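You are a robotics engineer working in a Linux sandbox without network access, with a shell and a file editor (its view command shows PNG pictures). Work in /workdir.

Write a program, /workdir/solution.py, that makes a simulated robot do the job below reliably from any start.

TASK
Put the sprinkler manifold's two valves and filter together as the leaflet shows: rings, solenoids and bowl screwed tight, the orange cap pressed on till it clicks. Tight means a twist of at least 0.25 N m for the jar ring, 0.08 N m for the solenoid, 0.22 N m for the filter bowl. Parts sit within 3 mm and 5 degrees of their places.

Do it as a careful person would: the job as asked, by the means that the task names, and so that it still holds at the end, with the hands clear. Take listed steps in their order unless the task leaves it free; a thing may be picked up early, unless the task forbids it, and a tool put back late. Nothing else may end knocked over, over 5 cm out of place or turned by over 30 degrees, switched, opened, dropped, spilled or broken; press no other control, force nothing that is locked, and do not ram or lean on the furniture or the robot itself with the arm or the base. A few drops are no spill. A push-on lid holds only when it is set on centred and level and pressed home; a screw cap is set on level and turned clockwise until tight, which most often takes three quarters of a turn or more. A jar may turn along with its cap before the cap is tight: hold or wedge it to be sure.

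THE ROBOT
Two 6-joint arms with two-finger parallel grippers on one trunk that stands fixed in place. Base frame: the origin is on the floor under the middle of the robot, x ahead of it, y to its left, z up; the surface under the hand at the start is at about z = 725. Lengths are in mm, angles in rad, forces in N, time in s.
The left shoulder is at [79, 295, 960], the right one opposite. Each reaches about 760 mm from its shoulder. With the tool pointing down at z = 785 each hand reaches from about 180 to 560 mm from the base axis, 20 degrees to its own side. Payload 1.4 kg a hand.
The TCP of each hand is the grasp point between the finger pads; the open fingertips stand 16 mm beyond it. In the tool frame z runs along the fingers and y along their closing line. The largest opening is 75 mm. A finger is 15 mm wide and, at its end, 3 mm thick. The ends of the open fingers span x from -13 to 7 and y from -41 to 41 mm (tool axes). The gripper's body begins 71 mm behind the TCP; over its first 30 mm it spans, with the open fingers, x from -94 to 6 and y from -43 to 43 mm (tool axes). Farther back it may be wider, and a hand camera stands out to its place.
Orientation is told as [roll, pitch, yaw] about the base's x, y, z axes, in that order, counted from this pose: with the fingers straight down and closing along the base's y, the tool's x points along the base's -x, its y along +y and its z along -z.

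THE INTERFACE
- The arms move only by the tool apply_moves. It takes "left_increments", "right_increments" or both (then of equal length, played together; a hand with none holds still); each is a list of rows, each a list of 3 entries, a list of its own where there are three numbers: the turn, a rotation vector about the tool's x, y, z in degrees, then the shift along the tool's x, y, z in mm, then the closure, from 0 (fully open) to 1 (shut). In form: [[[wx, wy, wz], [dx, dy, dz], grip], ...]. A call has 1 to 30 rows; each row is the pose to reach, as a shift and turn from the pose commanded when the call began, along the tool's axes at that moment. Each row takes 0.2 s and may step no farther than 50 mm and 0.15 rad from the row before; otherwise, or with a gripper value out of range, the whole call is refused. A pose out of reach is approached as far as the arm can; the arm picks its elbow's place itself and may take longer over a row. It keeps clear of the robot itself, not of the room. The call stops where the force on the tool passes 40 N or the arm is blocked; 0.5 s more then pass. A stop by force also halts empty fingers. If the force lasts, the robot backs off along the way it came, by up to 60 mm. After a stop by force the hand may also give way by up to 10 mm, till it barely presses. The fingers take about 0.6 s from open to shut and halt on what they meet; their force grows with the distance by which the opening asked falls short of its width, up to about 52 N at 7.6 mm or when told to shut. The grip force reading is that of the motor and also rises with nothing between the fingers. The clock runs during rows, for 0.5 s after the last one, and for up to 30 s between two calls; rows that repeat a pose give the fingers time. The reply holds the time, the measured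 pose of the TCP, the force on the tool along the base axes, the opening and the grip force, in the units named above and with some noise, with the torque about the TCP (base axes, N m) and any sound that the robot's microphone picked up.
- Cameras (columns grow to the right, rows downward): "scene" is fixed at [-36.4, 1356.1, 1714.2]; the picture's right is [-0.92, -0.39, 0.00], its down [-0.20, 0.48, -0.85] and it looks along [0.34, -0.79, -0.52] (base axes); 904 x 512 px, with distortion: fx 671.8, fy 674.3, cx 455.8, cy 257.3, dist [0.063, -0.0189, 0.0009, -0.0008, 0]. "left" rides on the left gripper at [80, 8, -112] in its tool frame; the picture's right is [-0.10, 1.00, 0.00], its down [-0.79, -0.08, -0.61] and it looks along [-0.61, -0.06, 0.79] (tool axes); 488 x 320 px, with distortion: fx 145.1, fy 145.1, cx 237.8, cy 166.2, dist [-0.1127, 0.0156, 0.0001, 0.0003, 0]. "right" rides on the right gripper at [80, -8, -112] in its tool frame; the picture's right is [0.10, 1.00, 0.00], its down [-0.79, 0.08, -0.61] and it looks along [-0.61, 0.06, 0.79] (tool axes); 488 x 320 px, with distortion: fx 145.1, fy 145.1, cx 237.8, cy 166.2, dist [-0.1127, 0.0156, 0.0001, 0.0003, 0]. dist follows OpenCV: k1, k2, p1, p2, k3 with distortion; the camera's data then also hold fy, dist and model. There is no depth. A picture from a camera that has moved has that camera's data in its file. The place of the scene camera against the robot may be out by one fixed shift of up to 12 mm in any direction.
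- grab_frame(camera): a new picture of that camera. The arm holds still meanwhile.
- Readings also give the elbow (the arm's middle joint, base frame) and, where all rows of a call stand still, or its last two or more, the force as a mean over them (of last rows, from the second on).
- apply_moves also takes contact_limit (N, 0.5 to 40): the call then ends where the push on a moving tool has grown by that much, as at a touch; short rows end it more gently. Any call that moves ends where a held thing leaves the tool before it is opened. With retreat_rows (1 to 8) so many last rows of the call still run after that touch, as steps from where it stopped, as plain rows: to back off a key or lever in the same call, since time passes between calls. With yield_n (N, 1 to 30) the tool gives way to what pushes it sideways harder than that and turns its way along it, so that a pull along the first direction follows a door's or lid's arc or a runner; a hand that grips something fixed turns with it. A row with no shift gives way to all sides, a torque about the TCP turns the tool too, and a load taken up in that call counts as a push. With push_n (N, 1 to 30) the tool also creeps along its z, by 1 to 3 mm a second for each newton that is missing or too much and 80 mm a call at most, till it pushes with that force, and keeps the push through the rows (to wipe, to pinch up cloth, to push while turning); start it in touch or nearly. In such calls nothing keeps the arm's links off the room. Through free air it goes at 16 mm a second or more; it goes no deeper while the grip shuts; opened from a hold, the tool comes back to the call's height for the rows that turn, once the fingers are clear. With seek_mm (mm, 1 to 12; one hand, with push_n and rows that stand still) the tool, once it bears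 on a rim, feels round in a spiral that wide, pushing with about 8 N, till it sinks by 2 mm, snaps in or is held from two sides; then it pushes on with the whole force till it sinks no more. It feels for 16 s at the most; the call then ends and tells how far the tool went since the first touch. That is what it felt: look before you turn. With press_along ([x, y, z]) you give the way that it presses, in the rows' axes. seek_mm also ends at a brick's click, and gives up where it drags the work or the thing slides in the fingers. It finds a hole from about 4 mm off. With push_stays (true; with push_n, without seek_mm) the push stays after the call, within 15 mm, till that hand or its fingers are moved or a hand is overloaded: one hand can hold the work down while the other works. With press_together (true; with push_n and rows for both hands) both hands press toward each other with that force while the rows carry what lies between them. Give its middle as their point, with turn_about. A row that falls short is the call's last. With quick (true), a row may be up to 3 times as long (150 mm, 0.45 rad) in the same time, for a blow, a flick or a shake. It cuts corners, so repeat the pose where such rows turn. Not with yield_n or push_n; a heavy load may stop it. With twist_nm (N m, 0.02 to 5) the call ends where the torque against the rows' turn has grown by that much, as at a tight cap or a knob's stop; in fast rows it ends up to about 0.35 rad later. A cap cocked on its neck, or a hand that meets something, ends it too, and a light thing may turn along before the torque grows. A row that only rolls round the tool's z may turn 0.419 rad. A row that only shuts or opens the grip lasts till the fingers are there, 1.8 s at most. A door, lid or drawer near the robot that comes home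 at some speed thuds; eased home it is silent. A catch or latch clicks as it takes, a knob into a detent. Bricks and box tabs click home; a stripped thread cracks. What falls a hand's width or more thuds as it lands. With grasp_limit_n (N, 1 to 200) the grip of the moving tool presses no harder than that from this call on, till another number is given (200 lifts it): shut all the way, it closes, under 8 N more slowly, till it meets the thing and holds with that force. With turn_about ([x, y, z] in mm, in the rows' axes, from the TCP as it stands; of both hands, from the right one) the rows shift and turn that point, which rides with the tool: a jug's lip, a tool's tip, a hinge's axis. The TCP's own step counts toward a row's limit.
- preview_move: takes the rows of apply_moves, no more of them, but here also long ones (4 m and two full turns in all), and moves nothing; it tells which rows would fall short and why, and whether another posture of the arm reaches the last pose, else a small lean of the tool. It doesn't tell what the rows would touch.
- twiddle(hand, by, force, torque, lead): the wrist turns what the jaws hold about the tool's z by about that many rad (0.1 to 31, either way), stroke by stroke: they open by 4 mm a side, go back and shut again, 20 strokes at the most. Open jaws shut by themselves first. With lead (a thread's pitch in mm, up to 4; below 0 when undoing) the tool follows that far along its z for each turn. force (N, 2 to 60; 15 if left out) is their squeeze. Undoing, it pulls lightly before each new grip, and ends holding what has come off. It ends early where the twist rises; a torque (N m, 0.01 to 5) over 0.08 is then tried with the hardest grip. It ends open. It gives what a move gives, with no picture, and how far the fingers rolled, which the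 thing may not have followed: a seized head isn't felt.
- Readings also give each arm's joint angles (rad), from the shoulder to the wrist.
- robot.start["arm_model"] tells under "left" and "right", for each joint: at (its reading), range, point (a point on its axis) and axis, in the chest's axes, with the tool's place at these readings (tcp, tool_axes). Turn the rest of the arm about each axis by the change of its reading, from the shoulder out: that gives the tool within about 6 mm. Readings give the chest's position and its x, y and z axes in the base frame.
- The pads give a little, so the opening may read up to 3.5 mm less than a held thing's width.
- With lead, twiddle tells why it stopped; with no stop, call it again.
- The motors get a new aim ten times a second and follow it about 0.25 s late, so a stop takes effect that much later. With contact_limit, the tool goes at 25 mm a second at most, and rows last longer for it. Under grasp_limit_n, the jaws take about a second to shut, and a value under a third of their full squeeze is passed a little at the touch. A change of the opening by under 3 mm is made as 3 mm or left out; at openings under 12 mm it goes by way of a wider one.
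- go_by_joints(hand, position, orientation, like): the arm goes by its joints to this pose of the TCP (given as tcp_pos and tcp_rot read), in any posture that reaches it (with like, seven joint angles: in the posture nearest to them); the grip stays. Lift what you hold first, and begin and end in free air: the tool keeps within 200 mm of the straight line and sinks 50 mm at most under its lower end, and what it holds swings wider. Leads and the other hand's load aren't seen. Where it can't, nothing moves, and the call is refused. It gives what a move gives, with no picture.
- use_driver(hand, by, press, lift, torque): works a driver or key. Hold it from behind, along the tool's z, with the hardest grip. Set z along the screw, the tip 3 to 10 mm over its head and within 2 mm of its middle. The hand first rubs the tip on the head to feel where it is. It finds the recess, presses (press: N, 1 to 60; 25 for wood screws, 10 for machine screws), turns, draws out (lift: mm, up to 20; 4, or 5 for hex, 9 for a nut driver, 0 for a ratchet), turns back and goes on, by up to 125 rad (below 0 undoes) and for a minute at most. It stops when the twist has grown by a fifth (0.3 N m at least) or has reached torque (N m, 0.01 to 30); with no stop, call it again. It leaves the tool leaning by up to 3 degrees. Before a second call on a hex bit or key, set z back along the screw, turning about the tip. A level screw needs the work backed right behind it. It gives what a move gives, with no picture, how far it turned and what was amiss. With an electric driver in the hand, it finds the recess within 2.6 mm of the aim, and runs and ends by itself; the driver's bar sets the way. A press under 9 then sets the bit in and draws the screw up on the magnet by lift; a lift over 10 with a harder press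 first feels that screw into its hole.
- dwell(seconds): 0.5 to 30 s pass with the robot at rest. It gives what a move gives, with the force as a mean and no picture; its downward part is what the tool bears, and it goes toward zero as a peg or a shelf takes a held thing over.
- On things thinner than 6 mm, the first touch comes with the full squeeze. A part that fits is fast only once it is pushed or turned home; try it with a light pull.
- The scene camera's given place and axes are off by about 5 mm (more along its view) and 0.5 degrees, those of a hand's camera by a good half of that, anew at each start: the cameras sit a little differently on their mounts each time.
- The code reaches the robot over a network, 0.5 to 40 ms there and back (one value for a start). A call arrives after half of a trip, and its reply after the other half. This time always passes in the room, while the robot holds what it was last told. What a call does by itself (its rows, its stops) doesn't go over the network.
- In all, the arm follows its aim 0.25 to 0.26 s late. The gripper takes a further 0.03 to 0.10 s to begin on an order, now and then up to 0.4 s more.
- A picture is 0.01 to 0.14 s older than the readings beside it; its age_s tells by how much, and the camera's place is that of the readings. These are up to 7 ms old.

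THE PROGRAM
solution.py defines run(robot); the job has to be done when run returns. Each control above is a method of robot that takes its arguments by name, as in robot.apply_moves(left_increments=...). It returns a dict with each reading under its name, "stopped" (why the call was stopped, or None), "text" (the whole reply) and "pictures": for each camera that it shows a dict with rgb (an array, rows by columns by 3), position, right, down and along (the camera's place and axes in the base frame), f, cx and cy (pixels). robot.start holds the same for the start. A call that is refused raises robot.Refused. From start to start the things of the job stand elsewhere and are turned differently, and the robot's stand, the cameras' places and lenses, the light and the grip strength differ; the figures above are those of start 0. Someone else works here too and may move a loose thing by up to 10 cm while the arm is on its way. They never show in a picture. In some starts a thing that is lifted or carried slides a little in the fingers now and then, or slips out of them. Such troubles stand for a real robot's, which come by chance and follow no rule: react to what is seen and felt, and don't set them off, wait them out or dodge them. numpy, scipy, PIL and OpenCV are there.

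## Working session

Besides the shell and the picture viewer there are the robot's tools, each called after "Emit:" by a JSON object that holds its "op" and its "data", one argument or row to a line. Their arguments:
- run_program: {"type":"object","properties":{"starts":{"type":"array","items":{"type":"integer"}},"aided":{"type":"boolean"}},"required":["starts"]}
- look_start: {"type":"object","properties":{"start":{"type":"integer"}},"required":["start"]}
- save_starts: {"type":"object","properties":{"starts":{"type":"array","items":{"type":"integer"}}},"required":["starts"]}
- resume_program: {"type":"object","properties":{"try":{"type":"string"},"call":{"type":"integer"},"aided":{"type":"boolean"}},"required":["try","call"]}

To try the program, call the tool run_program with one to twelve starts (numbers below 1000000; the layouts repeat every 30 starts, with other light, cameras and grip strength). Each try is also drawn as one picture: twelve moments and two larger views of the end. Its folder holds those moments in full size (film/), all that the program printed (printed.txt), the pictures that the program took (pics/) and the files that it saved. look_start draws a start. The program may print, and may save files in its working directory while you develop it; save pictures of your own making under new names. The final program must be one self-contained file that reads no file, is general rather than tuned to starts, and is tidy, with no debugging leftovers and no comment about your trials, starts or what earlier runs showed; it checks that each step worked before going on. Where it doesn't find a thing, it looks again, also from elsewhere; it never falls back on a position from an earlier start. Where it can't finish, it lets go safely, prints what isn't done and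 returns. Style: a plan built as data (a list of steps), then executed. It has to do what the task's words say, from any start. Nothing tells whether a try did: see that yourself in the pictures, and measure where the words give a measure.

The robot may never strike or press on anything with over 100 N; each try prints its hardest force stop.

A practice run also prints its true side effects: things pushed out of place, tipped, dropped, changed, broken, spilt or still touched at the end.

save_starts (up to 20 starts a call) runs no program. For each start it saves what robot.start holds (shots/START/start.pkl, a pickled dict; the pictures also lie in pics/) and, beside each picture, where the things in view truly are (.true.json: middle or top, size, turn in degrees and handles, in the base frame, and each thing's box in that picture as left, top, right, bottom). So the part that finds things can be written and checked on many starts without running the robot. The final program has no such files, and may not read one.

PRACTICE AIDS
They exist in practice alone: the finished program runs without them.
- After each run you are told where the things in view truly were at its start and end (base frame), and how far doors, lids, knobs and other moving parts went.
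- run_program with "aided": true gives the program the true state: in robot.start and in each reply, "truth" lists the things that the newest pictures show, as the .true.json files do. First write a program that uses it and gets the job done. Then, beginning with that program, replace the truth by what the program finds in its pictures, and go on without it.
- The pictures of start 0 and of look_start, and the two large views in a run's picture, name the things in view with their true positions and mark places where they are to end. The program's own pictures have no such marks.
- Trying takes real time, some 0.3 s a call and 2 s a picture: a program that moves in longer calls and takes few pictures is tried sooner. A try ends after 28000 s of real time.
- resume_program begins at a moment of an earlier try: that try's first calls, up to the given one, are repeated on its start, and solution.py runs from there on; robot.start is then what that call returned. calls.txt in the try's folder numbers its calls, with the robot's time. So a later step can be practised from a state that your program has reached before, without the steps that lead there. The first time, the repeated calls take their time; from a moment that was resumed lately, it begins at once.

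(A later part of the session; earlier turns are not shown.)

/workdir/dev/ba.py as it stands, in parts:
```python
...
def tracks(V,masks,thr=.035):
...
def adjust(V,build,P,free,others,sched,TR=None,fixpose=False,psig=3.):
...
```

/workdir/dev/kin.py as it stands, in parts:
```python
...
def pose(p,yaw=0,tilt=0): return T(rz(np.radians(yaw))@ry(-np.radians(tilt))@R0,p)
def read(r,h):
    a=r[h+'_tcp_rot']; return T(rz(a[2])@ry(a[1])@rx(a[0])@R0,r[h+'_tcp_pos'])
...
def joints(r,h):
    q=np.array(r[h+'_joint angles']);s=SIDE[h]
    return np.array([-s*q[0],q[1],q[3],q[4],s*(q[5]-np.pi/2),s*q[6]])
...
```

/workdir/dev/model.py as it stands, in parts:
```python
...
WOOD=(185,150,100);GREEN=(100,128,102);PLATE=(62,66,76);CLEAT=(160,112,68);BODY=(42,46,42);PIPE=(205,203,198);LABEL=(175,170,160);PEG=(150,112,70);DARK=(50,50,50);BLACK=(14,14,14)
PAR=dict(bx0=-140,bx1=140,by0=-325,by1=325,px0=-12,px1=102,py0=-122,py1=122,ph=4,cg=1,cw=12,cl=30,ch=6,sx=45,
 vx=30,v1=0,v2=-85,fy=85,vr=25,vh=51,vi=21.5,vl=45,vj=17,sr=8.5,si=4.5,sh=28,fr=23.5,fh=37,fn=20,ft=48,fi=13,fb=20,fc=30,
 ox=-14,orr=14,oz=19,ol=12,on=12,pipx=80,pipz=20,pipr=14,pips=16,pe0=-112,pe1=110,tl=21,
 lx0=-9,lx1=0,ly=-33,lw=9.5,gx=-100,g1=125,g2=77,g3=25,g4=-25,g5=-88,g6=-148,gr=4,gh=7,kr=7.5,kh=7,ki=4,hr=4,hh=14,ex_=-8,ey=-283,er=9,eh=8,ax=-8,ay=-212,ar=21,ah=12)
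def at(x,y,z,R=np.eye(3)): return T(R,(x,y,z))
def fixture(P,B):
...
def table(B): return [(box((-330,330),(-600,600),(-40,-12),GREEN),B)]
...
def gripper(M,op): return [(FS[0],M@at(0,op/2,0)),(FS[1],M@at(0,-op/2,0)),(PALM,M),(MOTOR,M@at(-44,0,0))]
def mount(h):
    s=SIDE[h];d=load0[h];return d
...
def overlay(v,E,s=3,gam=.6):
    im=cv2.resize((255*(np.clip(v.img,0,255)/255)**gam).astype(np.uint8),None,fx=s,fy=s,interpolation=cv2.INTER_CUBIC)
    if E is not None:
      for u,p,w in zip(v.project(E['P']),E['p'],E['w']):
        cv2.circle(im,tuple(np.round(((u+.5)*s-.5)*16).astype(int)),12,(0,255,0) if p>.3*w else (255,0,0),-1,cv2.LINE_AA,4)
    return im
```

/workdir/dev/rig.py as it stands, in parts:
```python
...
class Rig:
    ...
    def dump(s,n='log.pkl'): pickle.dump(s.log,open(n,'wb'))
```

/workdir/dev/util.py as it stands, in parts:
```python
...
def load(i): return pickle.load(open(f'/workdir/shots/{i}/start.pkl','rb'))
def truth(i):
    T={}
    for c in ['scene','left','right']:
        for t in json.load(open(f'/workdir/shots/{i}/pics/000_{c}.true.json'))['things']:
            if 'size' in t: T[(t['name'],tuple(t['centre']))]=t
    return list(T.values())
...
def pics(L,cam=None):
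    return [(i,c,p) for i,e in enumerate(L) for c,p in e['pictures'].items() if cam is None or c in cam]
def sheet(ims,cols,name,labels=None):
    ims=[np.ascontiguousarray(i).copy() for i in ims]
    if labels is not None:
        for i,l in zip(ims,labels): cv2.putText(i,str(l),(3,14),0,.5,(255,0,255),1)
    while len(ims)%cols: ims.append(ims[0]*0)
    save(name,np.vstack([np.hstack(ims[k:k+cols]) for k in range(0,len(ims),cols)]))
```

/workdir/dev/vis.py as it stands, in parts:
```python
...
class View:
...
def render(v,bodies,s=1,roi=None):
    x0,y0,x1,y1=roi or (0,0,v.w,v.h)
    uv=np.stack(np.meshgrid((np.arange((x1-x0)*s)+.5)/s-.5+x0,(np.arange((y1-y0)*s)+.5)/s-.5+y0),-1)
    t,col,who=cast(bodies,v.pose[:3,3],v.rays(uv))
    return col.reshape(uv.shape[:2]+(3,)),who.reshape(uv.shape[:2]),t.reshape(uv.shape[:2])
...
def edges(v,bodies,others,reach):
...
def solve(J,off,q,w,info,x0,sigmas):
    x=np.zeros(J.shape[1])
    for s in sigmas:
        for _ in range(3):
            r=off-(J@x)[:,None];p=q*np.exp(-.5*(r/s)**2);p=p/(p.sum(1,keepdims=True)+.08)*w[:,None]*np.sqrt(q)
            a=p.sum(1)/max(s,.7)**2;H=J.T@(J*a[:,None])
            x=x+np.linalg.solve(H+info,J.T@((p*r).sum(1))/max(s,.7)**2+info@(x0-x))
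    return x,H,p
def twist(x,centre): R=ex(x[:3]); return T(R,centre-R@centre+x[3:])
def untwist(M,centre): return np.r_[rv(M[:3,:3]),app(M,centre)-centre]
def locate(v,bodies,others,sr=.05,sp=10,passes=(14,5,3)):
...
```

Emit:
{"op": "run_program", "data": {
  "starts": [0,3,11],
  "aided": true
}}

```text
start 0: the program ran to its end; ended at 160 s after 224 calls; force stops 0; side effects: none; picture: runs/006_start0/film.png
truly, at the start (base frame, mm): diaphragm middle [408.0, 271.0, 738.0], turned -171.0 degrees; spring middle [407.0, 39.0, 734.0], turned 52.0 degrees; bonnet middle [580.0, 330.0, 760.0], turned -90.0 degrees; plunger middle [406.0, 100.0, 740.0], turned -96.0 degrees; diaphragm middle [473.0, 296.0, 750.0], turned -147.0 degrees; spring middle [432.0, 1.0, 734.0], turned 141.0 degrees; bonnet middle [580.0, 254.0, 760.0], turned -90.0 degrees; plunger middle [545.0, -107.0, 752.0], turned -152.0 degrees; gasket middle [582.0, -162.0, 747.0], turned -90.0 degrees; filter screen middle [552.0, -231.0, 772.0], turned 149.0 degrees; jar ring middle [701.0, 350.0, 746.0], turned 174.0 degrees; solenoid middle [413.0, 179.0, 738.0], turned -179.0 degrees; jar ring middle [678.0, 246.0, 746.0], turned -90.0 degrees; solenoid middle [390.0, -174.0, 738.0], turned -83.0 degrees; filter bowl middle [721.0, -233.0, 756.0], turned -18.0 degrees; flush cap middle [464.0, -208.0, 744.0], turned 41.0 degrees
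truly, at the end (base frame, mm): diaphragm middle [390.0, 328.0, 738.0], turned -176.0 degrees; spring middle [407.0, 39.0, 734.0], turned 52.0 degrees; bonnet middle [580.0, 330.0, 760.0], turned -90.0 degrees; plunger middle [406.0, 100.0, 740.0], turned -96.0 degrees; diaphragm middle [473.0, 296.0, 750.0], turned -147.0 degrees; spring middle [432.0, 1.0, 734.0], turned 141.0 degrees; bonnet middle [580.0, 254.0, 760.0], turned -90.0 degrees; plunger middle [545.0, -107.0, 752.0], turned -152.0 degrees; gasket middle [582.0, -162.0, 747.0], turned -90.0 degrees; filter screen middle [552.0, -231.0, 772.0], turned 149.0 degrees; jar ring middle [701.0, 350.0, 746.0], turned 174.0 degrees; solenoid middle [413.0, 179.0, 738.0], turned -179.0 degrees; jar ring middle [678.0, 246.0, 746.0], turned -90.0 degrees; solenoid middle [390.0, -174.0, 738.0], turned -83.0 degrees; filter bowl middle [721.0, -233.0, 756.0], turned -18.0 degrees; flush cap middle [464.0, -208.0, 744.0], turned 41.0 degrees
-1.2, 0.0] M [-0.02, -0.01, -0.03] open 74.9 0.2 
99  left t 74.9 p [609.2  51.4 850. ] err [-0.8  1.4  0. ] [0.13 0.41 0.13] F [-1.4, 0.2, 1.0] M [0.06, 0.06, -0.01] open 74.9 0.0 
102  left t 76.3 p [610.8  50.4 850.5] err [0.8 0.4 0.5] [-0.08 -0.32  0.18] F [0.3, -1.6, 0.1] M [0.0, -0.02, 0.01] open 74.9 0.1 
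105  left t 77.8 p [611.1  51.1 850.7] err [1.1 1.1 0.7] [ 0.26 -0.11  0.38] F [-5.9, 2.8, 0.5] M [0.0, -0.04, 0.01] open 74.9 0.1 
108  left t 79.3 p [609.4  49.7 849.6] err [-0.6 -0.3 -0.4] [-0.2   0.06 -0.11] F [-1.6, 0.7, 1.1] M [-0.01, 0.03, -0.05] open 74.9 0.1 
111  left t 80.7 p [610.1  50.5 849.5] err [ 0.1  0.5 -0.5] [-0.17  0.11  0.41] F [-0.3, -0.6, 0.5] M [0.03, 0.02, 0.08] open 74.9 0.0 
114  left t 82.3 p [611.3  50.7 850.3] err [1.3 0.7 0.3] [ 0.35 -0.29 -0.26] F [-0.5, 0.5, 0.0] M [0.07, 0.0, -0.01] open 74.9 0.1 
181  right t 136.7 p [608.9  50.4 850.1] err [-1.1  0.4  0.1] [0.09 0.27 0.11] F [5.9, 4.2, 1.3] M [-0.03, 0.03, -0.01] open 74.9 0.1 
184  right t 138.2 p [610.1  49.6 848.4] err [ 0.1 -0.4 -1.6] [ 0.12  0.03 -0.2 ] F [8.6, 5.7, -0.8] M [-0.05, 0.02, 0.05] open 74.9 0.1 
187  right t 139.6 p [609.6  49.8 845.7] err [-0.4 -0.2 -4.3] [-0.14  0.27 -0.1 ] F [-1.2, -0.4, -3.1] M [0.1, -0.05, 0.01] open 74.9 0.1 
190  right t 141.1 p [609.5  50.1 851.4] err [-0.5  0.1  1.4] [ 0.11 -0.04 -0.02] F [-12.6, -7.6, -1.1] M [0.01, 0.03, 0.0] open 74.9 0.0 
193  right t 142.6 p [609.6  50.2 848.6] err [-0.4  0.2 -1.4] [-0.02  0.21 -0.02] F [-7.5, -5.0, -0.6] M [0.04, 0.0, 0.02] open 74.9 0.1 
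196  right t 144.0 p [610.9  50.4 851.4] err [0.9 0.4 1.4] [ 0.11 -0.04 -0.02] F [-1.0, -1.2, 1.7] M [-0.01, 0.03, 0.01] open 74.9 0.1 
199  right t 145.5 p [609.1  49.5 849.3] err [-0.9 -0.5 -0.7] [-0.02  0.21 -0.02] F [-0.3, 0.5, -0.6] M [0.0, -0.03, 0.03] open 74.9 0.0 
202  right t 146.9 p [610.7  50.8 851. ] err [0.7 0.8 1. ] [ 0.22 -0.25  0.1 ] F [-9.5, -7.0, -1.0] M [0.11, -0.06, 0.03] open 74.9 0.0 
205  right t 148.4 p [609.8  51.8 851.4] err [-0.2  1.8  1.4] [0.4  0.11 0.31] F [-0.4, 0.5, 0.8] M [-0.01, 0.08, 0.08] open 74.9 0.0 
208  right t 149.9 p [611.2  50.  852. ] err [1.2 0.  2. ] [-0.18 -0.26 -0.27] F [-10.8, -6.5, 0.3] M [-0.02, -0.06, -0.04] open 74.9 0.1 
211  right t 151.4 p [611.4  49.4 851.2] err [ 1.4 -0.6  1.2] [-0.31 -0.27  0.01] F [6.2, 4.2, 1.0] M [-0.09, 0.07, 0.0] open 74.9 0.1 
214  right t 152.9 p [609.6  48.7 846.9] err [-0.4 -1.3 -3.1] [-0.14  0.27 -0.5 ] F [2.6, 2.4, -0.6] M [-0.04, 0.01, -0.05] open 74.9 0.1

start 3: the program ran to its end; ended at 172 s after 240 calls; force stops 0; side effects: none; picture: runs/006_start3/film.png
truly, at the start (base frame, mm): diaphragm middle [379.0, 219.0, 738.0], turned -36.0 degrees; spring middle [494.0, -141.0, 746.0], turned -97.0 degrees; bonnet middle [353.0, 134.0, 748.0], turned -159.0 degrees; plunger middle [348.0, -140.0, 740.0], turned 28.0 degrees; diaphragm middle [453.0, 223.0, 750.0], turned -179.0 degrees; spring middle [390.0, 43.0, 732.0], turned -90.0 degrees; bonnet middle [560.0, 154.0, 760.0], turned -94.0 degrees; plunger middle [366.0, -40.0, 740.0], turned 114.0 degrees; gasket middle [532.0, -262.0, 747.0], turned -90.0 degrees; filter screen middle [563.0, -320.0, 772.0], turned -150.0 degrees; jar ring middle [628.0, 232.0, 746.0], turned -90.0 degrees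; solenoid middle [421.0, -125.0, 750.0], turned -163.0 degrees; jar ring middle [628.0, 146.0, 746.0], turned -90.0 degrees; solenoid middle [458.0, -300.0, 750.0], turned 0.0 degrees; filter bowl middle [654.0, -354.0, 759.0], turned -103.0 degrees; flush cap middle [367.0, -200.0, 732.0], turned -35.0 degrees
truly, at the end (base frame, mm): diaphragm middle [379.0, 219.0, 738.0], turned -36.0 degrees; spring middle [494.0, -141.0, 746.0], turned -97.0 degrees; bonnet middle [353.0, 134.0, 748.0], turned -159.0 degrees; plunger middle [348.0, -140.0, 740.0], turned 28.0 degrees; diaphragm middle [453.0, 223.0, 750.0], turned -179.0 degrees; spring middle [390.0, 43.0, 732.0], turned -90.0 degrees; bonnet middle [560.0, 154.0, 760.0], turned -94.0 degrees; plunger middle [366.0, -40.0, 740.0], turned 114.0 degrees; gasket middle [532.0, -262.0, 747.0], turned -90.0 degrees; filter screen middle [563.0, -320.0, 772.0], turned -150.0 degrees; jar ring middle [628.0, 232.0, 746.0], turned -90.0 degrees; solenoid middle [421.0, -125.0, 750.0], turned -163.0 degrees; jar ring middle [628.0, 146.0, 746.0], turned -90.0 degrees; solenoid middle [458.0, -300.0, 750.0], turned 0.0 degrees; filter bowl middle [654.0, -354.0, 759.0], turned -103.0 degrees; flush cap middle [367.0, -200.0, 732.0], turned -35.0 degrees
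3] M [-0.01, -0.04, 0.05] open 75.0 0.1 
83  left t 65.2 p [560.4 -49.7 850.9] err [0.4 0.3 0.9] [0.22 0.23 0.06] F [-5.2, 2.6, -0.1] M [0.02, -0.04, 0.0] open 75.0 0.1 
86  left t 66.7 p [560.7 -49.7 849.8] err [ 0.7  0.3 -0.2] [-0.04 -0.08  0.1 ] F [8.0, -4.7, -1.4] M [-0.02, 0.0, 0.01] open 75.0 0.0 
89  left t 68.2 p [560.7 -48.9 849.5] err [ 0.7  1.1 -0.5] [ 0.33 -0.15  0.35] F [1.1, -1.3, 0.4] M [0.1, 0.07, 0.06] open 75.0 0.0 
92  left t 69.6 p [559.2 -50.  848.1] err [-0.8  0.  -1.9] [-0.09  0.27 -0.11] F [7.2, -5.4, -0.9] M [0.0, 0.07, -0.06] open 75.0 0.2 
95  left t 71.1 p [559.4 -50.8 848.8] err [-0.6 -0.8 -1.2] [-0.21  0.2   0.21] F [-2.1, 1.5, -0.2] M [-0.05, 0.06, 0.0] open 75.0 0.0 
98  left t 72.6 p [560.  -49.9 849. ] err [ 0.   0.1 -1. ] [ 0.15  0.01 -0.18] F [-1.3, 1.1, 0.0] M [0.0, -0.02, -0.03] open 75.0 0.0 
197  right t 149.5 p [557.6 -50.  848.8] err [-2.4  0.  -1.2] [-0.25 -0.04  0.06] F [5.1, 3.8, -0.3] M [-0.06, 0.07, -0.06] open 75.0 0.1 
200  right t 150.9 p [560.1 -50.4 850.8] err [ 0.1 -0.4  0.8] [ 0.03 -0.22 -0.12] F [-0.5, -0.4, -0.9] M [0.02, -0.03, 0.01] open 75.0 0.0 
203  right t 152.4 p [559.4 -51.1 847.1] err [-0.6 -1.1 -2.9] [-0.16  0.13 -0.06] F [6.4, 3.4, -1.4] M [0.01, 0.03, -0.01] open 75.0 0.1 
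206  right t 153.9 p [559.6 -51.1 852.5] err [-0.4 -1.1  2.5] [ 0.03 -0.22 -0.06] F [-1.4, -0.1, 2.1] M [-0.04, 0.08, -0.03] open 75.0 0.1 
209  right t 155.3 p [559.7 -50.3 851.4] err [-0.3 -0.3  1.4] [-0.08 -0.02 -0.01] F [-7.2, -3.6, 1.4] M [0.02, -0.04, 0.01] open 75.0 0.1 
212  right t 156.8 p [560.2 -50.5 850.9] err [ 0.2 -0.5  0.9] [-0.03 -0.12 -0.12] F [4.8, 2.3, -0.4] M [-0.03, 0.12, -0.04] open 75.0 0.1 
215  right t 158.2 p [559.7 -51.2 849.9] err [-0.3 -1.2 -0.1] [-0.13  0.41 -0.02] F [-2.9, -0.4, 1.1] M [-0.05, 0.05, 0.02] open 75.0 0.0 
218  right t 159.8 p [561.2 -49.5 851.3] err [1.2 0.5 1.3] [ 0.1  -0.18  0.02] F [1.2, 0.2, -0.2] M [0.02, 0.0, 0.03] open 75.0 0.0 
221  right t 161.3 p [559.5 -50.  848.9] err [-0.5  0.  -1.1] [0.1  0.08 0.2 ] F [-0.8, -1.0, -1.5] M [0.0, -0.01, 0.06] open 75.0 0.0 
224  right t 162.7 p [560.1 -51.1 849.2] err [ 0.1 -1.1 -0.8] [-0.19 -0.07 -0.3 ] F [-0.9, -0.8, -0.7] M [-0.04, -0.05, 0.0] open 75.0 0.1 
227  right t 164.2 p [559.4 -51.1 848.3] err [-0.6 -1.1 -1.7] [-0.22 -0.03  0.22] F [4.8, 3.0, -0.9] M [-0.07, 0.06, 0.0] open 75.0 0.0 
230  right t 165.6 p [560.4 -50.2 849.9] err [ 0.4 -0.2 -0.1] [ 0.22  0.01 -0.18] F [2.6, 1.7, 0.3] M [0.02, 0.02, -0.03] open 75.0 0.2

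start 11: the program ran to its end; ended at 176 s after 244 calls; force stops 0; side effects: none; picture: runs/006_start11/film.png
truly, at the start (base frame, mm): diaphragm middle [389.0, 330.0, 745.0], turned -161.0 degrees; spring middle [413.0, 146.0, 746.0], turned -55.0 degrees; bonnet middle [511.0, 340.0, 760.0], turned -117.0 degrees; plunger middle [366.0, 49.0, 740.0], turned 93.0 degrees; diaphragm middle [369.0, 262.0, 738.0], turned -121.0 degrees; spring middle [382.0, 77.0, 734.0], turned 165.0 degrees; bonnet middle [548.0, 264.0, 760.0], turned -115.0 degrees; plunger middle [368.0, 1.0, 740.0], turned -60.0 degrees; gasket middle [532.0, -162.0, 747.0], turned -90.0 degrees; filter screen middle [484.0, -240.0, 772.0], turned 28.0 degrees; jar ring middle [641.0, 333.0, 746.0], turned -144.0 degrees; solenoid middle [480.0, -41.0, 750.0], turned -67.0 degrees; jar ring middle [628.0, 246.0, 746.0], turned -90.0 degrees; solenoid middle [362.0, -221.0, 738.0], turned -83.0 degrees; filter bowl middle [638.0, -268.0, 756.0], turned -23.0 degrees; flush cap middle [346.0, -111.0, 732.0], turned -155.0 degrees
truly, at the end (base frame, mm): diaphragm middle [389.0, 330.0, 745.0], turned -161.0 degrees; spring middle [413.0, 146.0, 746.0], turned -55.0 degrees; bonnet middle [511.0, 340.0, 760.0], turned -117.0 degrees; plunger middle [366.0, 49.0, 740.0], turned 93.0 degrees; diaphragm middle [369.0, 262.0, 738.0], turned -121.0 degrees; spring middle [382.0, 77.0, 734.0], turned 165.0 degrees; bonnet middle [548.0, 264.0, 760.0], turned -115.0 degrees; plunger middle [368.0, 1.0, 740.0], turned -60.0 degrees; gasket middle [532.0, -162.0, 747.0], turned -90.0 degrees; filter screen middle [484.0, -240.0, 772.0], turned 28.0 degrees; jar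 ring middle [641.0, 333.0, 746.0], turned -144.0 degrees; solenoid middle [480.0, -41.0, 750.0], turned -67.0 degrees; jar ring middle [628.0, 246.0, 746.0], turned -90.0 degrees; solenoid middle [362.0, -221.0, 738.0], turned -83.0 degrees; filter bowl middle [638.0, -268.0, 756.0], turned -23.0 degrees; flush cap middle [346.0, -111.0, 732.0], turned -155.0 degrees
 open 75.0 0.0 
107  left t 80.6 p [558.2  51.  848.3] err [-1.8  1.  -1.7] [0.02 0.21 0.13] F [2.1, -0.6, 0.0] M [0.02, 0.06, 0.01] open 75.0 0.0 
110  left t 82.0 p [559.8  49.3 850. ] err [-0.2 -0.7  0. ] [-0.1  -0.18 -0.02] F [-0.7, -0.1, -1.3] M [-0.05, -0.04, -0.02] open 75.0 0.0 
113  left t 83.6 p [559.7  51.  849.5] err [-0.3  1.  -0.5] [ 0.19 -0.08  0.18] F [-3.1, 1.7, -0.1] M [0.02, -0.09, 0.07] open 75.0 0.1 
116  left t 85.0 p [558.   49.2 849. ] err [-2.  -0.8 -1. ] [-0.02  0.23 -0.2 ] F [-4.6, 2.2, -1.5] M [-0.06, 0.0, -0.06] open 75.0 0.1 
119  left t 86.5 p [558.9  49.5 849.5] err [-1.1 -0.5 -0.5] [-0.21  0.2   0.21] F [1.8, -1.4, 0.5] M [-0.02, 0.07, 0.03] open 75.0 0.1 
122  left t 87.9 p [560.5  49.7 850.6] err [ 0.5 -0.3  0.6] [ 0.14 -0.18 -0.1 ] F [-7.6, 4.3, 0.3] M [-0.03, -0.05, -0.06] open 75.0 0.0 
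201  right t 152.7 p [559.3  48.7 843.8] err [-0.7 -1.3 -6.2] [ 0.06 -0.53  0.22] F [0.2, -0.4, 0.3] M [-0.07, 0.04, 0.05] open 75.0 0.1 
204  right t 154.1 p [559.3  47.9 841.6] err [-0.7 -2.1 -8.4] [ 0.15 -0.28  0.02] F [-6.7, -4.6, 1.3] M [0.0, 0.01, 0.01] open 75.0 0.0 
207  right t 155.6 p [559.3  47.6 838.7] err [ -0.7  -2.4 -11.3] [0.06 0.06 0.1 ] F [6.0, 5.0, -2.2] M [-0.01, -0.03, 0.0] open 75.0 0.0 
210  right t 157.0 p [559.6  47.7 842.4] err [-0.4 -2.3 -7.6] [ 0.36 -0.5   0.1 ] F [2.5, 1.6, 0.2] M [-0.02, 0.09, -0.02] open 75.0 0.0 
213  right t 158.5 p [559.2  49.2 840.3] err [-0.8 -0.8 -9.7] [ 0.25 -0.3   0.16] F [-6.1, -4.0, -0.9] M [0.05, -0.03, 0.0] open 75.0 0.0 
216  right t 159.9 p [558.9  49.8 844.1] err [-1.1 -0.2 -5.9] [ 0.28 -0.35  0.27] F [-6.7, -5.4, 0.6] M [0.07, -0.01, -0.04] open 75.0 0.2 
219  right t 161.3 p [558.   47.8 842.5] err [-2.  -2.2 -7.5] [-0.04  0.07  0.07] F [0.9, 0.3, 0.8] M [-0.04, 0.06, -0.03] open 75.0 0.1 
222  right t 162.8 p [559.8  50.6 843.1] err [-0.2  0.6 -6.9] [ 0.58 -0.83  0.2 ] F [2.8, 0.9, 0.5] M [0.02, -0.02, 0.06] open 75.0 0.1 
225  right t 164.2 p [558.6  49.2 841.7] err [-1.4 -0.8 -8.3] [ 0.36 -0.24  0.11] F [-4.9, -4.5, -0.5] M [0.07, 0.03, -0.02] open 75.0 0.1 
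228  right t 165.9 p [559.   48.1 841.7] err [-1.  -1.9 -8.3] [ 0.11 -0.37 -0.01] F [-1.2, -0.7, 0.4] M [-0.04, 0.02, -0.02] open 75.0 0.0 
231  right t 167.3 p [558.7  48.6 842.3] err [-1.3 -1.4 -7.7] [ 0.1  -0.18  0.07] F [2.2, 3.1, -0.3] M [-0.05, -0.03, 0.04] open 75.0 0.0 
234  right t 169.0 p [558.4  49.  841.3] err [-1.6 -1.  -8.7] [ 0.51 -0.1  -0.32] F [-4.8, -3.8, -0.2] M [0.05, 0.03, -0.09] open 75.0 0.1
```

```bash
cd /workdir/dev; cat >> util.py <<'EOF'
def logat(name,n='log.pkl'): return pickle.load(open(f'/workdir/runs/{name}/{n}','rb'))
EOF
python3 - <<'EOF'
s=open('model.py').read()
import re
a=s.index('PAR=dict(');b=s.index('def at(')
s=s[:a]+"""PAR=dict(bx0=-140,bx1=140,by0=-325,by1=325,px0=-12,px1=102,py0=-122,py1=122,ph=5,cg=1,cw=11.5,cl=30,ch=5.5,sx=45,
 vx=41,v1=0,v2=-86,fy=86,vr=25,vh=50,vi=22,vl=42.5,vj=16,sr=9,si=4.5,sh=31,fr=24.5,fh=37,fn=20,ft=50,fi=13,fb=21,fc=33,
 ox=-7,orr=14.5,oz=20,ol=10,on=12.5,pipx=87,pipz=21,pipr=12,pips=14.5,pe0=-112,pe1=108,tl=21,
 lx0=-6.5,lx1=2.5,ly=-26,lw=9.5,gx=-92,g1=128,g2=80,g3=22,g4=-26,g5=-88,g6=-150,gr=4.5,gh=7,kr=8,kh=8,ki=4.2,hr=4,hh=13.5,ex_=-8,ey=-286,er=9,eh=9.5,ax=-8,ay=-212,ar=21,ah=12)
"""+s[b:]
open('model.py','w').write(s)
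EOF
cat > t4.py <<'EOF'
from ba import *
import sys
for run,st in [('006_start0',0),('006_start3',3),('006_start11',11)][int(sys.argv[1])::2]:
    L=logat(run);gk=[t for t in truth(st) if t['name']=='gasket'][0]['centre'];B=at(gk[0]+8,gk[1]+212,737)
    F=fixture(PAR,B);VV=[];corr={}
    for i,c,p in pics(L,['left','right']):
        if i==0: continue
        r=L[i-1];v=View(p);v.c0=v.pose.copy();v.hand=c;v.op=r[c+'_opening'];v.i=i;v.read=read(r,c);v.q=joints(r,c);v.r={k:x for k,x in r.items() if k not in('pictures','text')}
        m=T(np.eye(3),v.read[:3,3])
        G=lambda: gripper(v.pose@inv(mount(c)),v.op)
        best=None
        for x in ([np.median(corr[c],0)] if c in corr else [])+[np.zeros(6)]:
            v.pose=twist(x,v.read[:3,3])@v.c0
            for ps in[(16,),(8,),(4,3)]: E=locate(v,F,table(B)+G(),passes=ps)
            sc=v.fit[0]/v.fit[1]
            if best is None or sc>best[0]: best=(sc,v.pose.copy())
            if sc>.42: break
        v.pose=best[1];v.sc=best[0]
        if best[0]>.35: corr.setdefault(c,[]).append(untwist(v.pose@inv(v.c0),v.read[:3,3]))
        VV.append(v)
    print(run,np.array([v.sc for v in VV]),{c:np.median(corr[c],0)*[57,57,57,1,1,1] for c in corr})
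    G=lambda k,v: table(B)+gripper(v.pose@inv(mount(v.hand)),v.op)
    masks=[cv2.erode((render(v,G(k,v)[1:])[1]<0).astype(np.uint8),np.ones((15,15))) for k,v in enumerate(VV)]
    TR=tracks(VV,masks,.04)
    P=dict(PAR);free=[k for k in P if k not in 'bx0 bx1 by0 by1 ax ay ar ah px0 px1 py0 py1 v2 fy'.split()]
    P=adjust(VV,lambda P:fixture(P,B),P,[],G,[(6,5),(5,2),(4,1)],TR)
    P=adjust(VV,lambda P:fixture(P,B),P,free,G,[(4,1),(3,.7),(3,.7)],TR,psig=1)
    print(' '.join(f'{k}={P[k]:.1f}' for k in free))
    for v in VV: v.raw=v.raw.astype(np.uint8);v.img=v.E=None
    pickle.dump((VV,P,B),open(f'../tmp/D{st}.pkl','wb'))
EOF
export OMP_NUM_THREADS=1 OPENBLAS_NUM_THREADS=1; (timeout 570 python3 t4.py 0 > ../tmp/o0 2>&1 &  timeout 570 python3 t4.py 1 > ../tmp/o1 2>&1; wait); cat ../tmp/o0 ../tmp/o1
```

```text
006_start0 [0.53 0.5  0.47 0.44 0.47 0.48 0.39 0.42 0.47 0.48 0.37 0.52 0.5  0.47 0.46 0.51 0.58 0.57 0.55 0.43 0.43 0.42 0.42 0.42 0.43 0.42 0.43 0.44 0.43 0.44 0.43 0.44 0.44 0.44 0.43 0.45 0.52 0.39 0.46
 0.41 0.43 0.45 0.45 0.48 0.51 0.47 0.5  0.47 0.41 0.43 0.42 0.45 0.41 0.43 0.42 0.41 0.45 0.43 0.43 0.38 0.42 0.43 0.44 0.43] {'left': array([ 2.22, -3.03, -1.32,  0.  , -0.81,  5.15]), 'right': array([-1.49, -1.14, -0.38, -4.28, -2.29,  4.53])}
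6 24097 tracks 21477 0.25
5 23200 tracks 23122 0.19
4 22243 tracks 23379 0.18
4 23665 tracks 23418 0.18
3 23785 tracks 23451 0.16
3 24355 tracks 23451 0.16
ph=5.3 cg=0.7 cw=10.9 cl=29.8 ch=5.8 sx=45.5 vx=40.0 v1=-0.2 vr=24.8 vh=49.8 vi=21.4 vl=42.9 vj=15.3 sr=9.0 si=4.5 sh=34.6 fr=24.2 fh=36.7 fn=20.0 ft=49.8 fi=12.9 fb=20.1 fc=36.7 ox=-9.3 orr=14.0 oz=20.7 ol=11.7 on=13.8 pipx=86.9 pipz=20.9 pipr=12.4 pips=16.2 pe0=-108.8 pe1=107.6 tl=21.4 lx0=-6.8 lx1=2.2 ly=-25.9 lw=9.4 gx=-91.8 g1=127.8 g2=79.8 g3=22.3 g4=-25.9 g5=-87.6 g6=-149.8 gr=4.7 gh=6.2 kr=8.1 kh=8.2 ki=4.0 hr=4.1 hh=13.3 ex_=-8.0 ey=-286.1 er=9.1 eh=9.0
006_start11 [0.57 0.52 0.49 0.45 0.45 0.45 0.44 0.44 0.44 0.44 0.43 0.44 0.48 0.55 0.5  0.5  0.5  0.51 0.53 0.56 0.51 0.44 0.47 0.46 0.47 0.43 0.45 0.47 0.47 0.46 0.46 0.48 0.48 0.46 0.47 0.49 0.47 0.36 0.51
 0.52 0.42 0.49 0.46 0.47 0.5  0.53 0.53 0.51 0.45 0.49 0.47 0.47 0.55 0.47 0.51 0.51 0.48 0.49 0.47 0.52 0.46 0.48 0.48 0.48 0.51 0.47 0.5  0.48 0.5 ] {'left': array([ 4.68, -0.72, -0.  , -1.73,  0.27, -3.44]), 'right': array([ -0.15,   2.55,   1.27,  -0.56, -10.38,  -4.99])}
6 28807 tracks 34553 0.23
5 27810 tracks 34244 0.18
4 26704 tracks 34327 0.17
4 28328 tracks 34309 0.17
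3 28468 tracks 34356 0.16
3 28753 tracks 34412 0.16
ph=4.9 cg=1.2 cw=10.7 cl=29.9 ch=5.7 sx=45.4 vx=39.9 v1=-0.1 vr=24.8 vh=49.9 vi=21.5 vl=43.0 vj=15.3 sr=8.8 si=4.6 sh=34.7 fr=25.0 fh=34.9 fn=20.1 ft=49.9 fi=13.1 fb=20.1 fc=34.9 ox=-9.7 orr=13.9 oz=21.1 ol=10.4 on=12.9 pipx=86.4 pipz=21.2 pipr=12.7 pips=15.9 pe0=-109.0 pe1=107.7 tl=21.4 lx0=-6.5 lx1=2.1 ly=-26.0 lw=9.2 gx=-92.0 g1=128.1 g2=79.9 g3=21.9 g4=-25.9 g5=-87.7 g6=-149.8 gr=4.8 gh=6.1 kr=8.4 kh=8.4 ki=4.3 hr=4.1 hh=13.4 ex_=-8.1 ey=-286.2 er=9.1 eh=9.3
006_start3 [0.51 0.48 0.52 0.46 0.51 0.51 0.55 0.54 0.57 0.56 0.54 0.49 0.55 0.54 0.51 0.48 0.48 0.47 0.49 0.49 0.48 0.49 0.47 0.47 0.48 0.48 0.48 0.49 0.48 0.48 0.47 0.47 0.54 0.47 0.51 0.44 0.55 0.5  0.48
 0.5  0.5  0.5  0.46 0.48 0.48 0.45 0.48 0.47 0.57 0.56 0.59 0.48 0.45 0.45 0.45 0.45 0.45 0.46 0.45 0.45 0.44 0.45 0.45 0.46 0.45 0.45 0.44 0.44] {'left': array([ 1.89, -0.52, -2.93,  2.9 , -1.01,  0.27]), 'right': array([-0.6 ,  0.89, -1.15,  0.26, -1.36,  1.52])}
6 28126 tracks 33494 0.24
5 27072 tracks 34514 0.19
4 25937 tracks 34740 0.18
4 27754 tracks 34822 0.18
3 28101 tracks 34875 0.17
3 28491 tracks 34880 0.17
ph=5.2 cg=1.1 cw=10.6 cl=29.9 ch=5.9 sx=45.5 vx=39.9 v1=-0.2 vr=24.8 vh=49.9 vi=21.2 vl=42.9 vj=15.5 sr=8.7 si=4.7 sh=34.8 fr=24.5 fh=37.0 fn=20.2 ft=50.1 fi=13.2 fb=20.2 fc=37.0 ox=-9.7 orr=14.1 oz=21.2 ol=10.7 on=12.5 pipx=85.8 pipz=21.3 pipr=12.6 pips=16.0 pe0=-109.2 pe1=107.7 tl=22.0 lx0=-6.5 lx1=2.2 ly=-25.8 lw=9.3 gx=-91.9 g1=127.9 g2=79.9 g3=22.0 g4=-26.0 g5=-87.8 g6=-149.8 gr=4.7 gh=6.3 kr=8.4 kh=8.4 ki=4.1 hr=4.1 hh=13.6 ex_=-7.6 ey=-286.4 er=9.4 eh=9.0
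```

```bash
cd /workdir/dev; python3 - <<'EOF'
s=open('model.py').read()
a=s.index('PAR=dict(');b=s.index('def at(')
s=s[:a]+"""PAR=dict(bx0=-140,bx1=140,by0=-325,by1=325,px0=-12,px1=102,py0=-122,py1=122,ph=5,cg=1,cw=10.8,cl=30,ch=5.8,sx=45.3,
 vx=40,v1=0,v2=-86,fy=86,vr=24.8,vh=50,vi=21.4,vl=43,vj=15.4,sr=8.8,si=4.6,sh=34.8,fr=24.4,fh=37,fn=20.1,ft=50,fi=13.1,fb=20.1,fc=33,
 ox=-9.7,orr=14,oz=21,ol=11,on=12.5,pipx=86.3,pipz=21,pipr=12.6,pips=16,pe0=-109,pe1=107.7,tl=21.6,
 lx0=-6.6,lx1=2.2,ly=-25.9,lw=9.3,gx=-92,g1=128,g2=80,g3=22,g4=-26,g5=-87.8,g6=-149.8,gr=4.7,gh=6.2,kr=8.3,kh=8.3,ki=4.1,hr=4.1,hh=13.5,ex_=-8,ey=-286.2,er=9.1,eh=9,ax=-8,ay=-212,ar=21,ah=12)
"""+s[b:]
open('model.py','w').write(s)
EOF
cat > t5.py <<'EOF'
from ba import *
from scipy.optimize import least_squares
np.set_printoptions(precision=2)
for st in(0,3,11):
  VV,P,B=pickle.load(open(f'../tmp/D{st}.pkl','rb'));F=fixture(PAR,B);er=[]
  for v in VV[::2]:
    v.img=v.raw.astype(np.float32);p0=v.pose.copy();v.pose=twist(np.random.randn(6)*[.005,.005,.005,1,1,1],p0[:3,3])@p0
    for ps in[(5,),(3,3)]: locate(v,F,table(B)+gripper(v.pose@inv(mount(v.hand)),v.op),passes=ps)
    er.append(untwist(v.pose@inv(p0),v.read[:3,3])*[57,57,57,1,1,1]);v.pose=p0
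  print(st,'single-picture error at tcp: mean',np.mean(er,0),'rms',np.std(er,0),'max',np.abs(er).max(0))
  for h in SIDE:
    D=[v for v in VV if v.hand==h]
    if st==0 or h=='left':
      e=np.array([untwist(v.pose@inv(v.c0),v.read[:3,3])*[57,57,57,1,1,1] for v in D[-16:]]);print((e-e.mean(0)).T)
EOF
python3 t5.py
```

```text
0 single-picture error at tcp: mean [ 0.02  0.08  0.02 -0.19 -0.03  0.32] rms [0.1  0.1  0.08 0.24 0.28 0.31] max [0.22 0.35 0.32 1.08 1.11 1.47]
[[-0.05  0.03  0.02  0.   -0.03 -0.01  0.05  0.03  0.04 -0.04  0.   -0.01 -0.02 -0.   -0.01  0.01]
 [-0.03  0.06  0.11 -0.05  0.   -0.02 -0.01 -0.   -0.03 -0.01  0.   -0.03 -0.03  0.01  0.01  0.01]
 [-0.07  0.02  0.04  0.03  0.05  0.06 -0.07  0.05  0.05 -0.07 -0.02 -0.06 -0.    0.03 -0.03 -0.  ]
 [-0.14  0.17 -0.11  0.04  0.26  0.36 -0.28 -0.06  0.15 -0.13 -0.34 -0.1   0.05  0.28 -0.1  -0.06]
 [-0.83  0.29  0.55  0.2   0.68  0.55 -0.59 -0.21  0.43 -0.43 -0.36 -0.31 -0.16  0.59 -0.36 -0.04]
 [ 0.36 -0.39 -1.21  0.39  0.1  -0.02  0.09  0.04  0.49  0.16 -0.06  0.28  0.22 -0.29  0.08 -0.23]]
[[-0.04  0.02 -0.02  0.09 -0.04  0.05  0.01  0.07  0.13 -0.04 -0.03 -0.07 -0.08  0.03 -0.05 -0.04]
 [-0.03 -0.01  0.08 -0.05  0.12 -0.04  0.01 -0.01  0.04 -0.07 -0.08  0.02  0.01 -0.05  0.02  0.05]
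 [-0.1   0.13  0.03 -0.    0.03  0.02  0.02 -0.02  0.12 -0.09 -0.04 -0.03 -0.04 -0.06 -0.    0.03]
 [ 0.54 -0.49 -0.25  0.2  -0.42  0.01  0.12  0.31 -0.07  0.44  0.26 -0.26 -0.16  0.05 -0.15 -0.12]
 [-0.62  0.85  0.05 -0.04 -0.24  0.33  0.09 -0.3   0.23 -0.6  -0.31  0.18  0.02 -0.01  0.29  0.07]
 [ 0.06 -0.14 -0.99  1.16 -0.86  0.37 -0.18  0.51  0.44  0.53  0.67 -0.52 -0.58  0.81 -0.58 -0.7 ]]
3 single-picture error at tcp: mean [-0.    0.01  0.   -0.1   0.05  0.06] rms [0.05 0.11 0.05 0.14 0.14 0.15] max [0.12 0.32 0.13 0.39 0.56 0.64]
[[-0.08  0.04  0.   -0.02 -0.06  0.01 -0.    0.04  0.12 -0.   -0.04  0.   -0.01 -0.   -0.   -0.  ]
 [-0.    0.01  0.07 -0.06 -0.02 -0.08 -0.04  0.02 -0.01  0.09  0.04  0.01 -0.02  0.01 -0.01 -0.  ]
 [-0.16  0.15  0.1   0.11  0.   -0.07 -0.04 -0.03  0.14 -0.1   0.05 -0.03 -0.03 -0.02 -0.03 -0.03]
 [-0.67  0.66  0.52  0.65  0.07 -0.77 -0.18 -0.1   0.27 -0.53  0.36  0.1  -0.27 -0.08 -0.09  0.08]
 [-1.03  1.13  0.9   0.87  0.22 -0.73 -0.2  -0.45  0.39 -0.3   0.66 -0.07 -0.42 -0.26 -0.36 -0.35]
 [ 0.47 -0.29 -0.61  0.54  0.74  0.67  0.25 -0.65 -0.19 -0.73 -0.13 -0.23  0.14 -0.48  0.22  0.27]]
11 single-picture error at tcp: mean [ 0.01  0.03  0.01 -0.06 -0.    0.22] rms [0.1  0.13 0.05 0.25 0.23 0.29] max [0.43 0.37 0.17 0.85 1.03 1.17]
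[[-0.1   0.04 -0.01 -0.05  0.04 -0.02  0.06 -0.04  0.1  -0.03 -0.04  0.02  0.01  0.    0.01  0.01]
 [ 0.02 -0.03  0.08 -0.06 -0.01  0.02  0.01  0.04 -0.05  0.05  0.02 -0.05 -0.   -0.   -0.01 -0.01]
 [-0.   -0.   -0.04 -0.06 -0.04  0.01 -0.06  0.05  0.11 -0.03  0.02 -0.09  0.03  0.04  0.04  0.04]
 [ 0.12 -0.29 -0.1  -0.17 -0.37  0.01 -0.21  0.16  0.21  0.16  0.15 -0.3   0.2   0.14  0.14  0.14]
 [-0.23 -0.32 -0.22 -0.96 -0.31 -0.27  0.02  0.5   0.17  0.48  0.16 -0.16  0.31  0.34  0.22  0.28]
 [ 0.18  0.54 -0.75  0.77  0.    0.14 -0.4  -0.18  0.15 -0.55 -0.04  0.59 -0.19 -0.16 -0.06 -0.04]]
```

```bash
cd /workdir/dev; cat > t6.py <<'EOF'
from ba import *
np.set_printoptions(precision=2)
def screws(a,h):
    Ms=[T(rz(a[0]),(60,300*SIDE[h],960)),T(ry(a[1]),(20,0,0)),T(ry(a[2]-np.pi/2),(0,0,264)),T(ry(a[3]-np.pi/2),(245,0,60)),T(rx(a[4]),(0,0,-74)),T(rz(a[5])),T(R0,(-44,0,-166.3))]
    F=[np.eye(4)]
    for M in Ms: F.append(F[-1]@M)
    p=F[-1][:3,3];ax=[F[i+1][:3,k] for i,k in enumerate([2,1,1,1,0,2])]
    return np.array([np.r_[w,np.cross(w,p-F[i+1][:3,3])] for i,w in enumerate(ax)]).T,F
def adj(M,p): 
    R=M[:3,:3];return np.block([[R,np.zeros((3,3))],[np.cross(R.T,p-M[:3,3]).T,R]])
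def feats(v,h,kind,dirn):
    a=ik(v.read,h);S,F=screws(a,h);p=v.read[:3,3];d=np.radians(1)
    C=v.read@mount(h)
    cols=[S*d*1.5,adj(C,p)*([.3*d]*3+[2,2,4])]
    com=[(F[2],(0,0,132),1.4),(F[3],(120,0,50),1.0),(F[4],(20,0,-50),.45),(F[5],(0,0,-30),.4),(F[6],(-5,0,-80),.7)]
    tau=np.array([sum(m*np.cross(app(M,c)-F[j+1][:3,3],[0,0,-9.81e-3])@S[:3,j] for k,(M,c,m) in enumerate(com) if k+1>=j) for j in range(6)])
    if 'g' in kind: cols.append(S*tau*d*[0,.3,.3,.6,.6,.6])
    if 's' in kind: cols.append(S*np.tanh(tau/.2)*d*.2)
    if 'b' in kind: cols.append(adj(F[0]@at(60,300*SIDE[h],960),p)*([.3*d]*3+[3]*3))
    if 'd' in kind: cols.append(S*dirn*d*.1)
    if 'e' in kind: cols+=[S*np.sin(a)*d*.5,S*np.cos(a)*d*.5]
    if 'E' in kind: cols+=[S*np.sin(2*a)*d*.2,S*np.cos(2*a)*d*.2]
    if 'l' in kind: cols+=[adj(F[k],p)*([.2*d]*3+[1]*3) for k in range(1,7)]
    if 'r' in kind: cols+=[np.r_[S[:3],0*S[3:]]*d]
    return np.hstack(cols)
W=np.array([1/np.radians(.08)]*3+[1/.4]*3)
for st in(0,3,11):
  VV,P,B=pickle.load(open(f'../tmp/D{st}.pkl','rb'));L=logat(f'006_start{st}')
  for h in SIDE:
    D=[v for v in VV if v.hand==h];Y=[];dr=[]
    for v in D:
        qs=np.array([ik(read(e,h),h) for e in L[:v.i] if h+'_tcp_pos' in e]);z=np.zeros(6)
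        for dq in np.diff(qs,axis=0): z=np.clip(z+dq/.003,-1,1)
        dr.append(z)
    y=np.array([untwist(v.pose@inv(v.c0),v.read[:3,3]) for v in D]);out=''
    for kind in['','g','gd','gb','ge','gl','gdb','gdbs','gdbe','gdbl','gdbelsE']:
        A=np.array([feats(v,h,kind,z) for v,z in zip(D,dr)])*W[:,None];b=y*W;r=[]
        H=np.einsum('nij,nik->jk',A,A)+np.eye(A.shape[2]);g=np.einsum('nij,ni->j',A,b)
        for k in range(len(D)): r.append((b[k]-A[k]@np.linalg.solve(H-A[k].T@A[k],g-A[k].T@b[k]))/W)
        r=np.array(r);out+=f' {kind}:{np.degrees(np.sqrt((r[:,:3]**2).mean())):.2f}/{np.sqrt((r[:,3:]**2).mean()):.2f}'
        if kind=='gdb': x=np.linalg.solve(H,g)
    print(st,h,out);print('    off',x[:6]*1.5,'cam',x[6:12]*[.3,.3,.3,2,2,4],'g',x[12:18]*[0,.3,.3,.6,.6,.6],'b',x[18:24]*[.3,.3,.3,3,3,3],'d',x[24:]*.1)
EOF
python3 t6.py
```

```text
0 left  :0.23/1.53 g:0.23/1.27 gd:0.24/1.29 gb:0.09/0.57 ge:0.21/1.28 gl:0.16/1.06 gdb:0.09/0.56 gdbs:0.09/0.56 gdbe:0.09/0.56 gdbl:0.09/0.54 gdbelsE:0.09/0.56
    off [-0.01  1.38 -0.02 -2.82  0.63 -2.75] cam [-0.29  0.11  0.16  1.02  1.73  0.28] g [ 0.   -0.01  0.16 -0.03  0.86  0.  ] b [ 0.19 -1.11 -0.   -7.53 -4.18  4.06] d [-0.   -0.04 -0.   -0.02 -0.05 -0.01]
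0 right  :0.21/1.07 g:0.24/0.82 gd:0.24/0.82 gb:0.22/0.75 ge:0.26/0.81 gl:0.23/0.79 gdb:0.22/0.76 gdbs:0.23/0.76 gdbe:0.23/0.75 gdbl:0.23/0.75 gdbelsE:0.26/0.82
    off [ 0.05  0.72 -0.93 -1.32 -0.75  0.76] cam [ 0.18 -0.35 -0.25 -1.21  6.15 -8.18] g [ 0.   -0.02  0.26 -0.69 -0.59 -0.  ] b [-0.47 -0.16  0.   -3.65  2.89  1.57] d [ 0.01 -0.05 -0.01  0.01 -0.05 -0.01]
3 left  :0.25/1.05 g:0.22/0.95 gd:0.21/0.91 gb:0.10/0.61 ge:0.21/0.85 gl:0.16/0.88 gdb:0.10/0.58 gdbs:0.10/0.58 gdbe:0.11/0.58 gdbl:0.10/0.58 gdbelsE:0.11/0.59
    off [ 0.32  0.56  0.34 -0.63 -1.65 -2.97] cam [-0.27 -0.    0.16 -0.12  4.58  3.7 ] g [0.   0.03 0.06 0.15 1.2  0.  ] b [ 0.29 -1.08  0.01 -0.18 -1.08  0.31] d [-0.05 -0.05  0.01 -0.   -0.08 -0.04]
3 right  :0.12/0.82 g:0.11/0.81 gd:0.11/0.76 gb:0.08/0.49 ge:0.12/0.56 gl:0.09/0.63 gdb:0.08/0.48 gdbs:0.08/0.47 gdbe:0.08/0.45 gdbl:0.07/0.43 gdbelsE:0.07/0.43
    off [ 0.2   0.68 -0.7   0.07 -0.77 -1.12] cam [ 0.09  0.06  0.13 -0.49  3.17 -1.28] g [ 0.   -0.01  0.18  0.01  0.16  0.  ] b [-0.2  -0.36  0.01  3.24  0.12  2.11] d [-0.02 -0.04  0.01 -0.01 -0.02 -0.02]
11 left  :0.26/1.87 g:0.26/1.79 gd:0.27/1.78 gb:0.09/0.55 ge:0.27/0.95 gl:0.23/1.63 gdb:0.09/0.53 gdbs:0.08/0.52 gdbe:0.08/0.48 gdbl:0.08/0.52 gdbelsE:0.08/0.49
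    off [-0.99  1.71 -0.71  0.93  3.43 -1.61] cam [ 0.19  0.18  0.32 -1.53  1.95 -4.  ] g [ 0.   -0.02  0.14  0.06  0.77  0.  ] b [-0.06 -1.41 -0.04  4.78 -4.94 -1.68] d [-0.05 -0.07 -0.    0.   -0.06 -0.04]
11 right  :0.22/1.51 g:0.19/1.50 gd:0.19/1.40 gb:0.08/0.63 ge:0.19/1.34 gl:0.14/1.47 gdb:0.08/0.62 gdbs:0.08/0.62 gdbe:0.09/0.65 gdbl:0.09/0.65 gdbelsE:0.10/0.69
    off [-0.88  0.84 -0.18  0.63  3.17  0.31] cam [ 0.11  0.03  0.07 -1.13  2.41 -4.5 ] g [ 0.    0.01  0.12  0.12  0.58 -0.  ] b [-0.34 -0.81 -0.04  6.03 -2.75  2.15] d [-0.04 -0.03 -0.02 -0.02  0.01 -0.01]
```

```bash
cd /workdir/dev; cat > t7.py <<'EOF'
from ba import *
import model
# median silhouettes, unprojected on the plane x=6 for a first guess
VV,P,B=pickle.load(open('../tmp/D3.pkl','rb'));ims=[]
for h in SIDE:
  D=[v for v in VV if v.hand==h]
  m=np.percentile([v.raw for v in D if v.op>74],75,axis=0).astype(np.float32)
  for v,img in[(D[0],m),(D[-2],D[-2].raw.astype(np.float32))]:
    import copy;v=copy.copy(v);v.img=img;v.pose=mount(h)
    G=gripper(np.eye(4),v.op);E=edges(v,G,[],3);E['p']=E['w']*np.isnan(E['col']).any((0,2))
    ims.append(overlay(v,E,4,.45)[::-1,::-1][0:760,560:1460])
sheet(ims,2,'a')
EOF
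python3 t7.py
```

```text
(no output)
```

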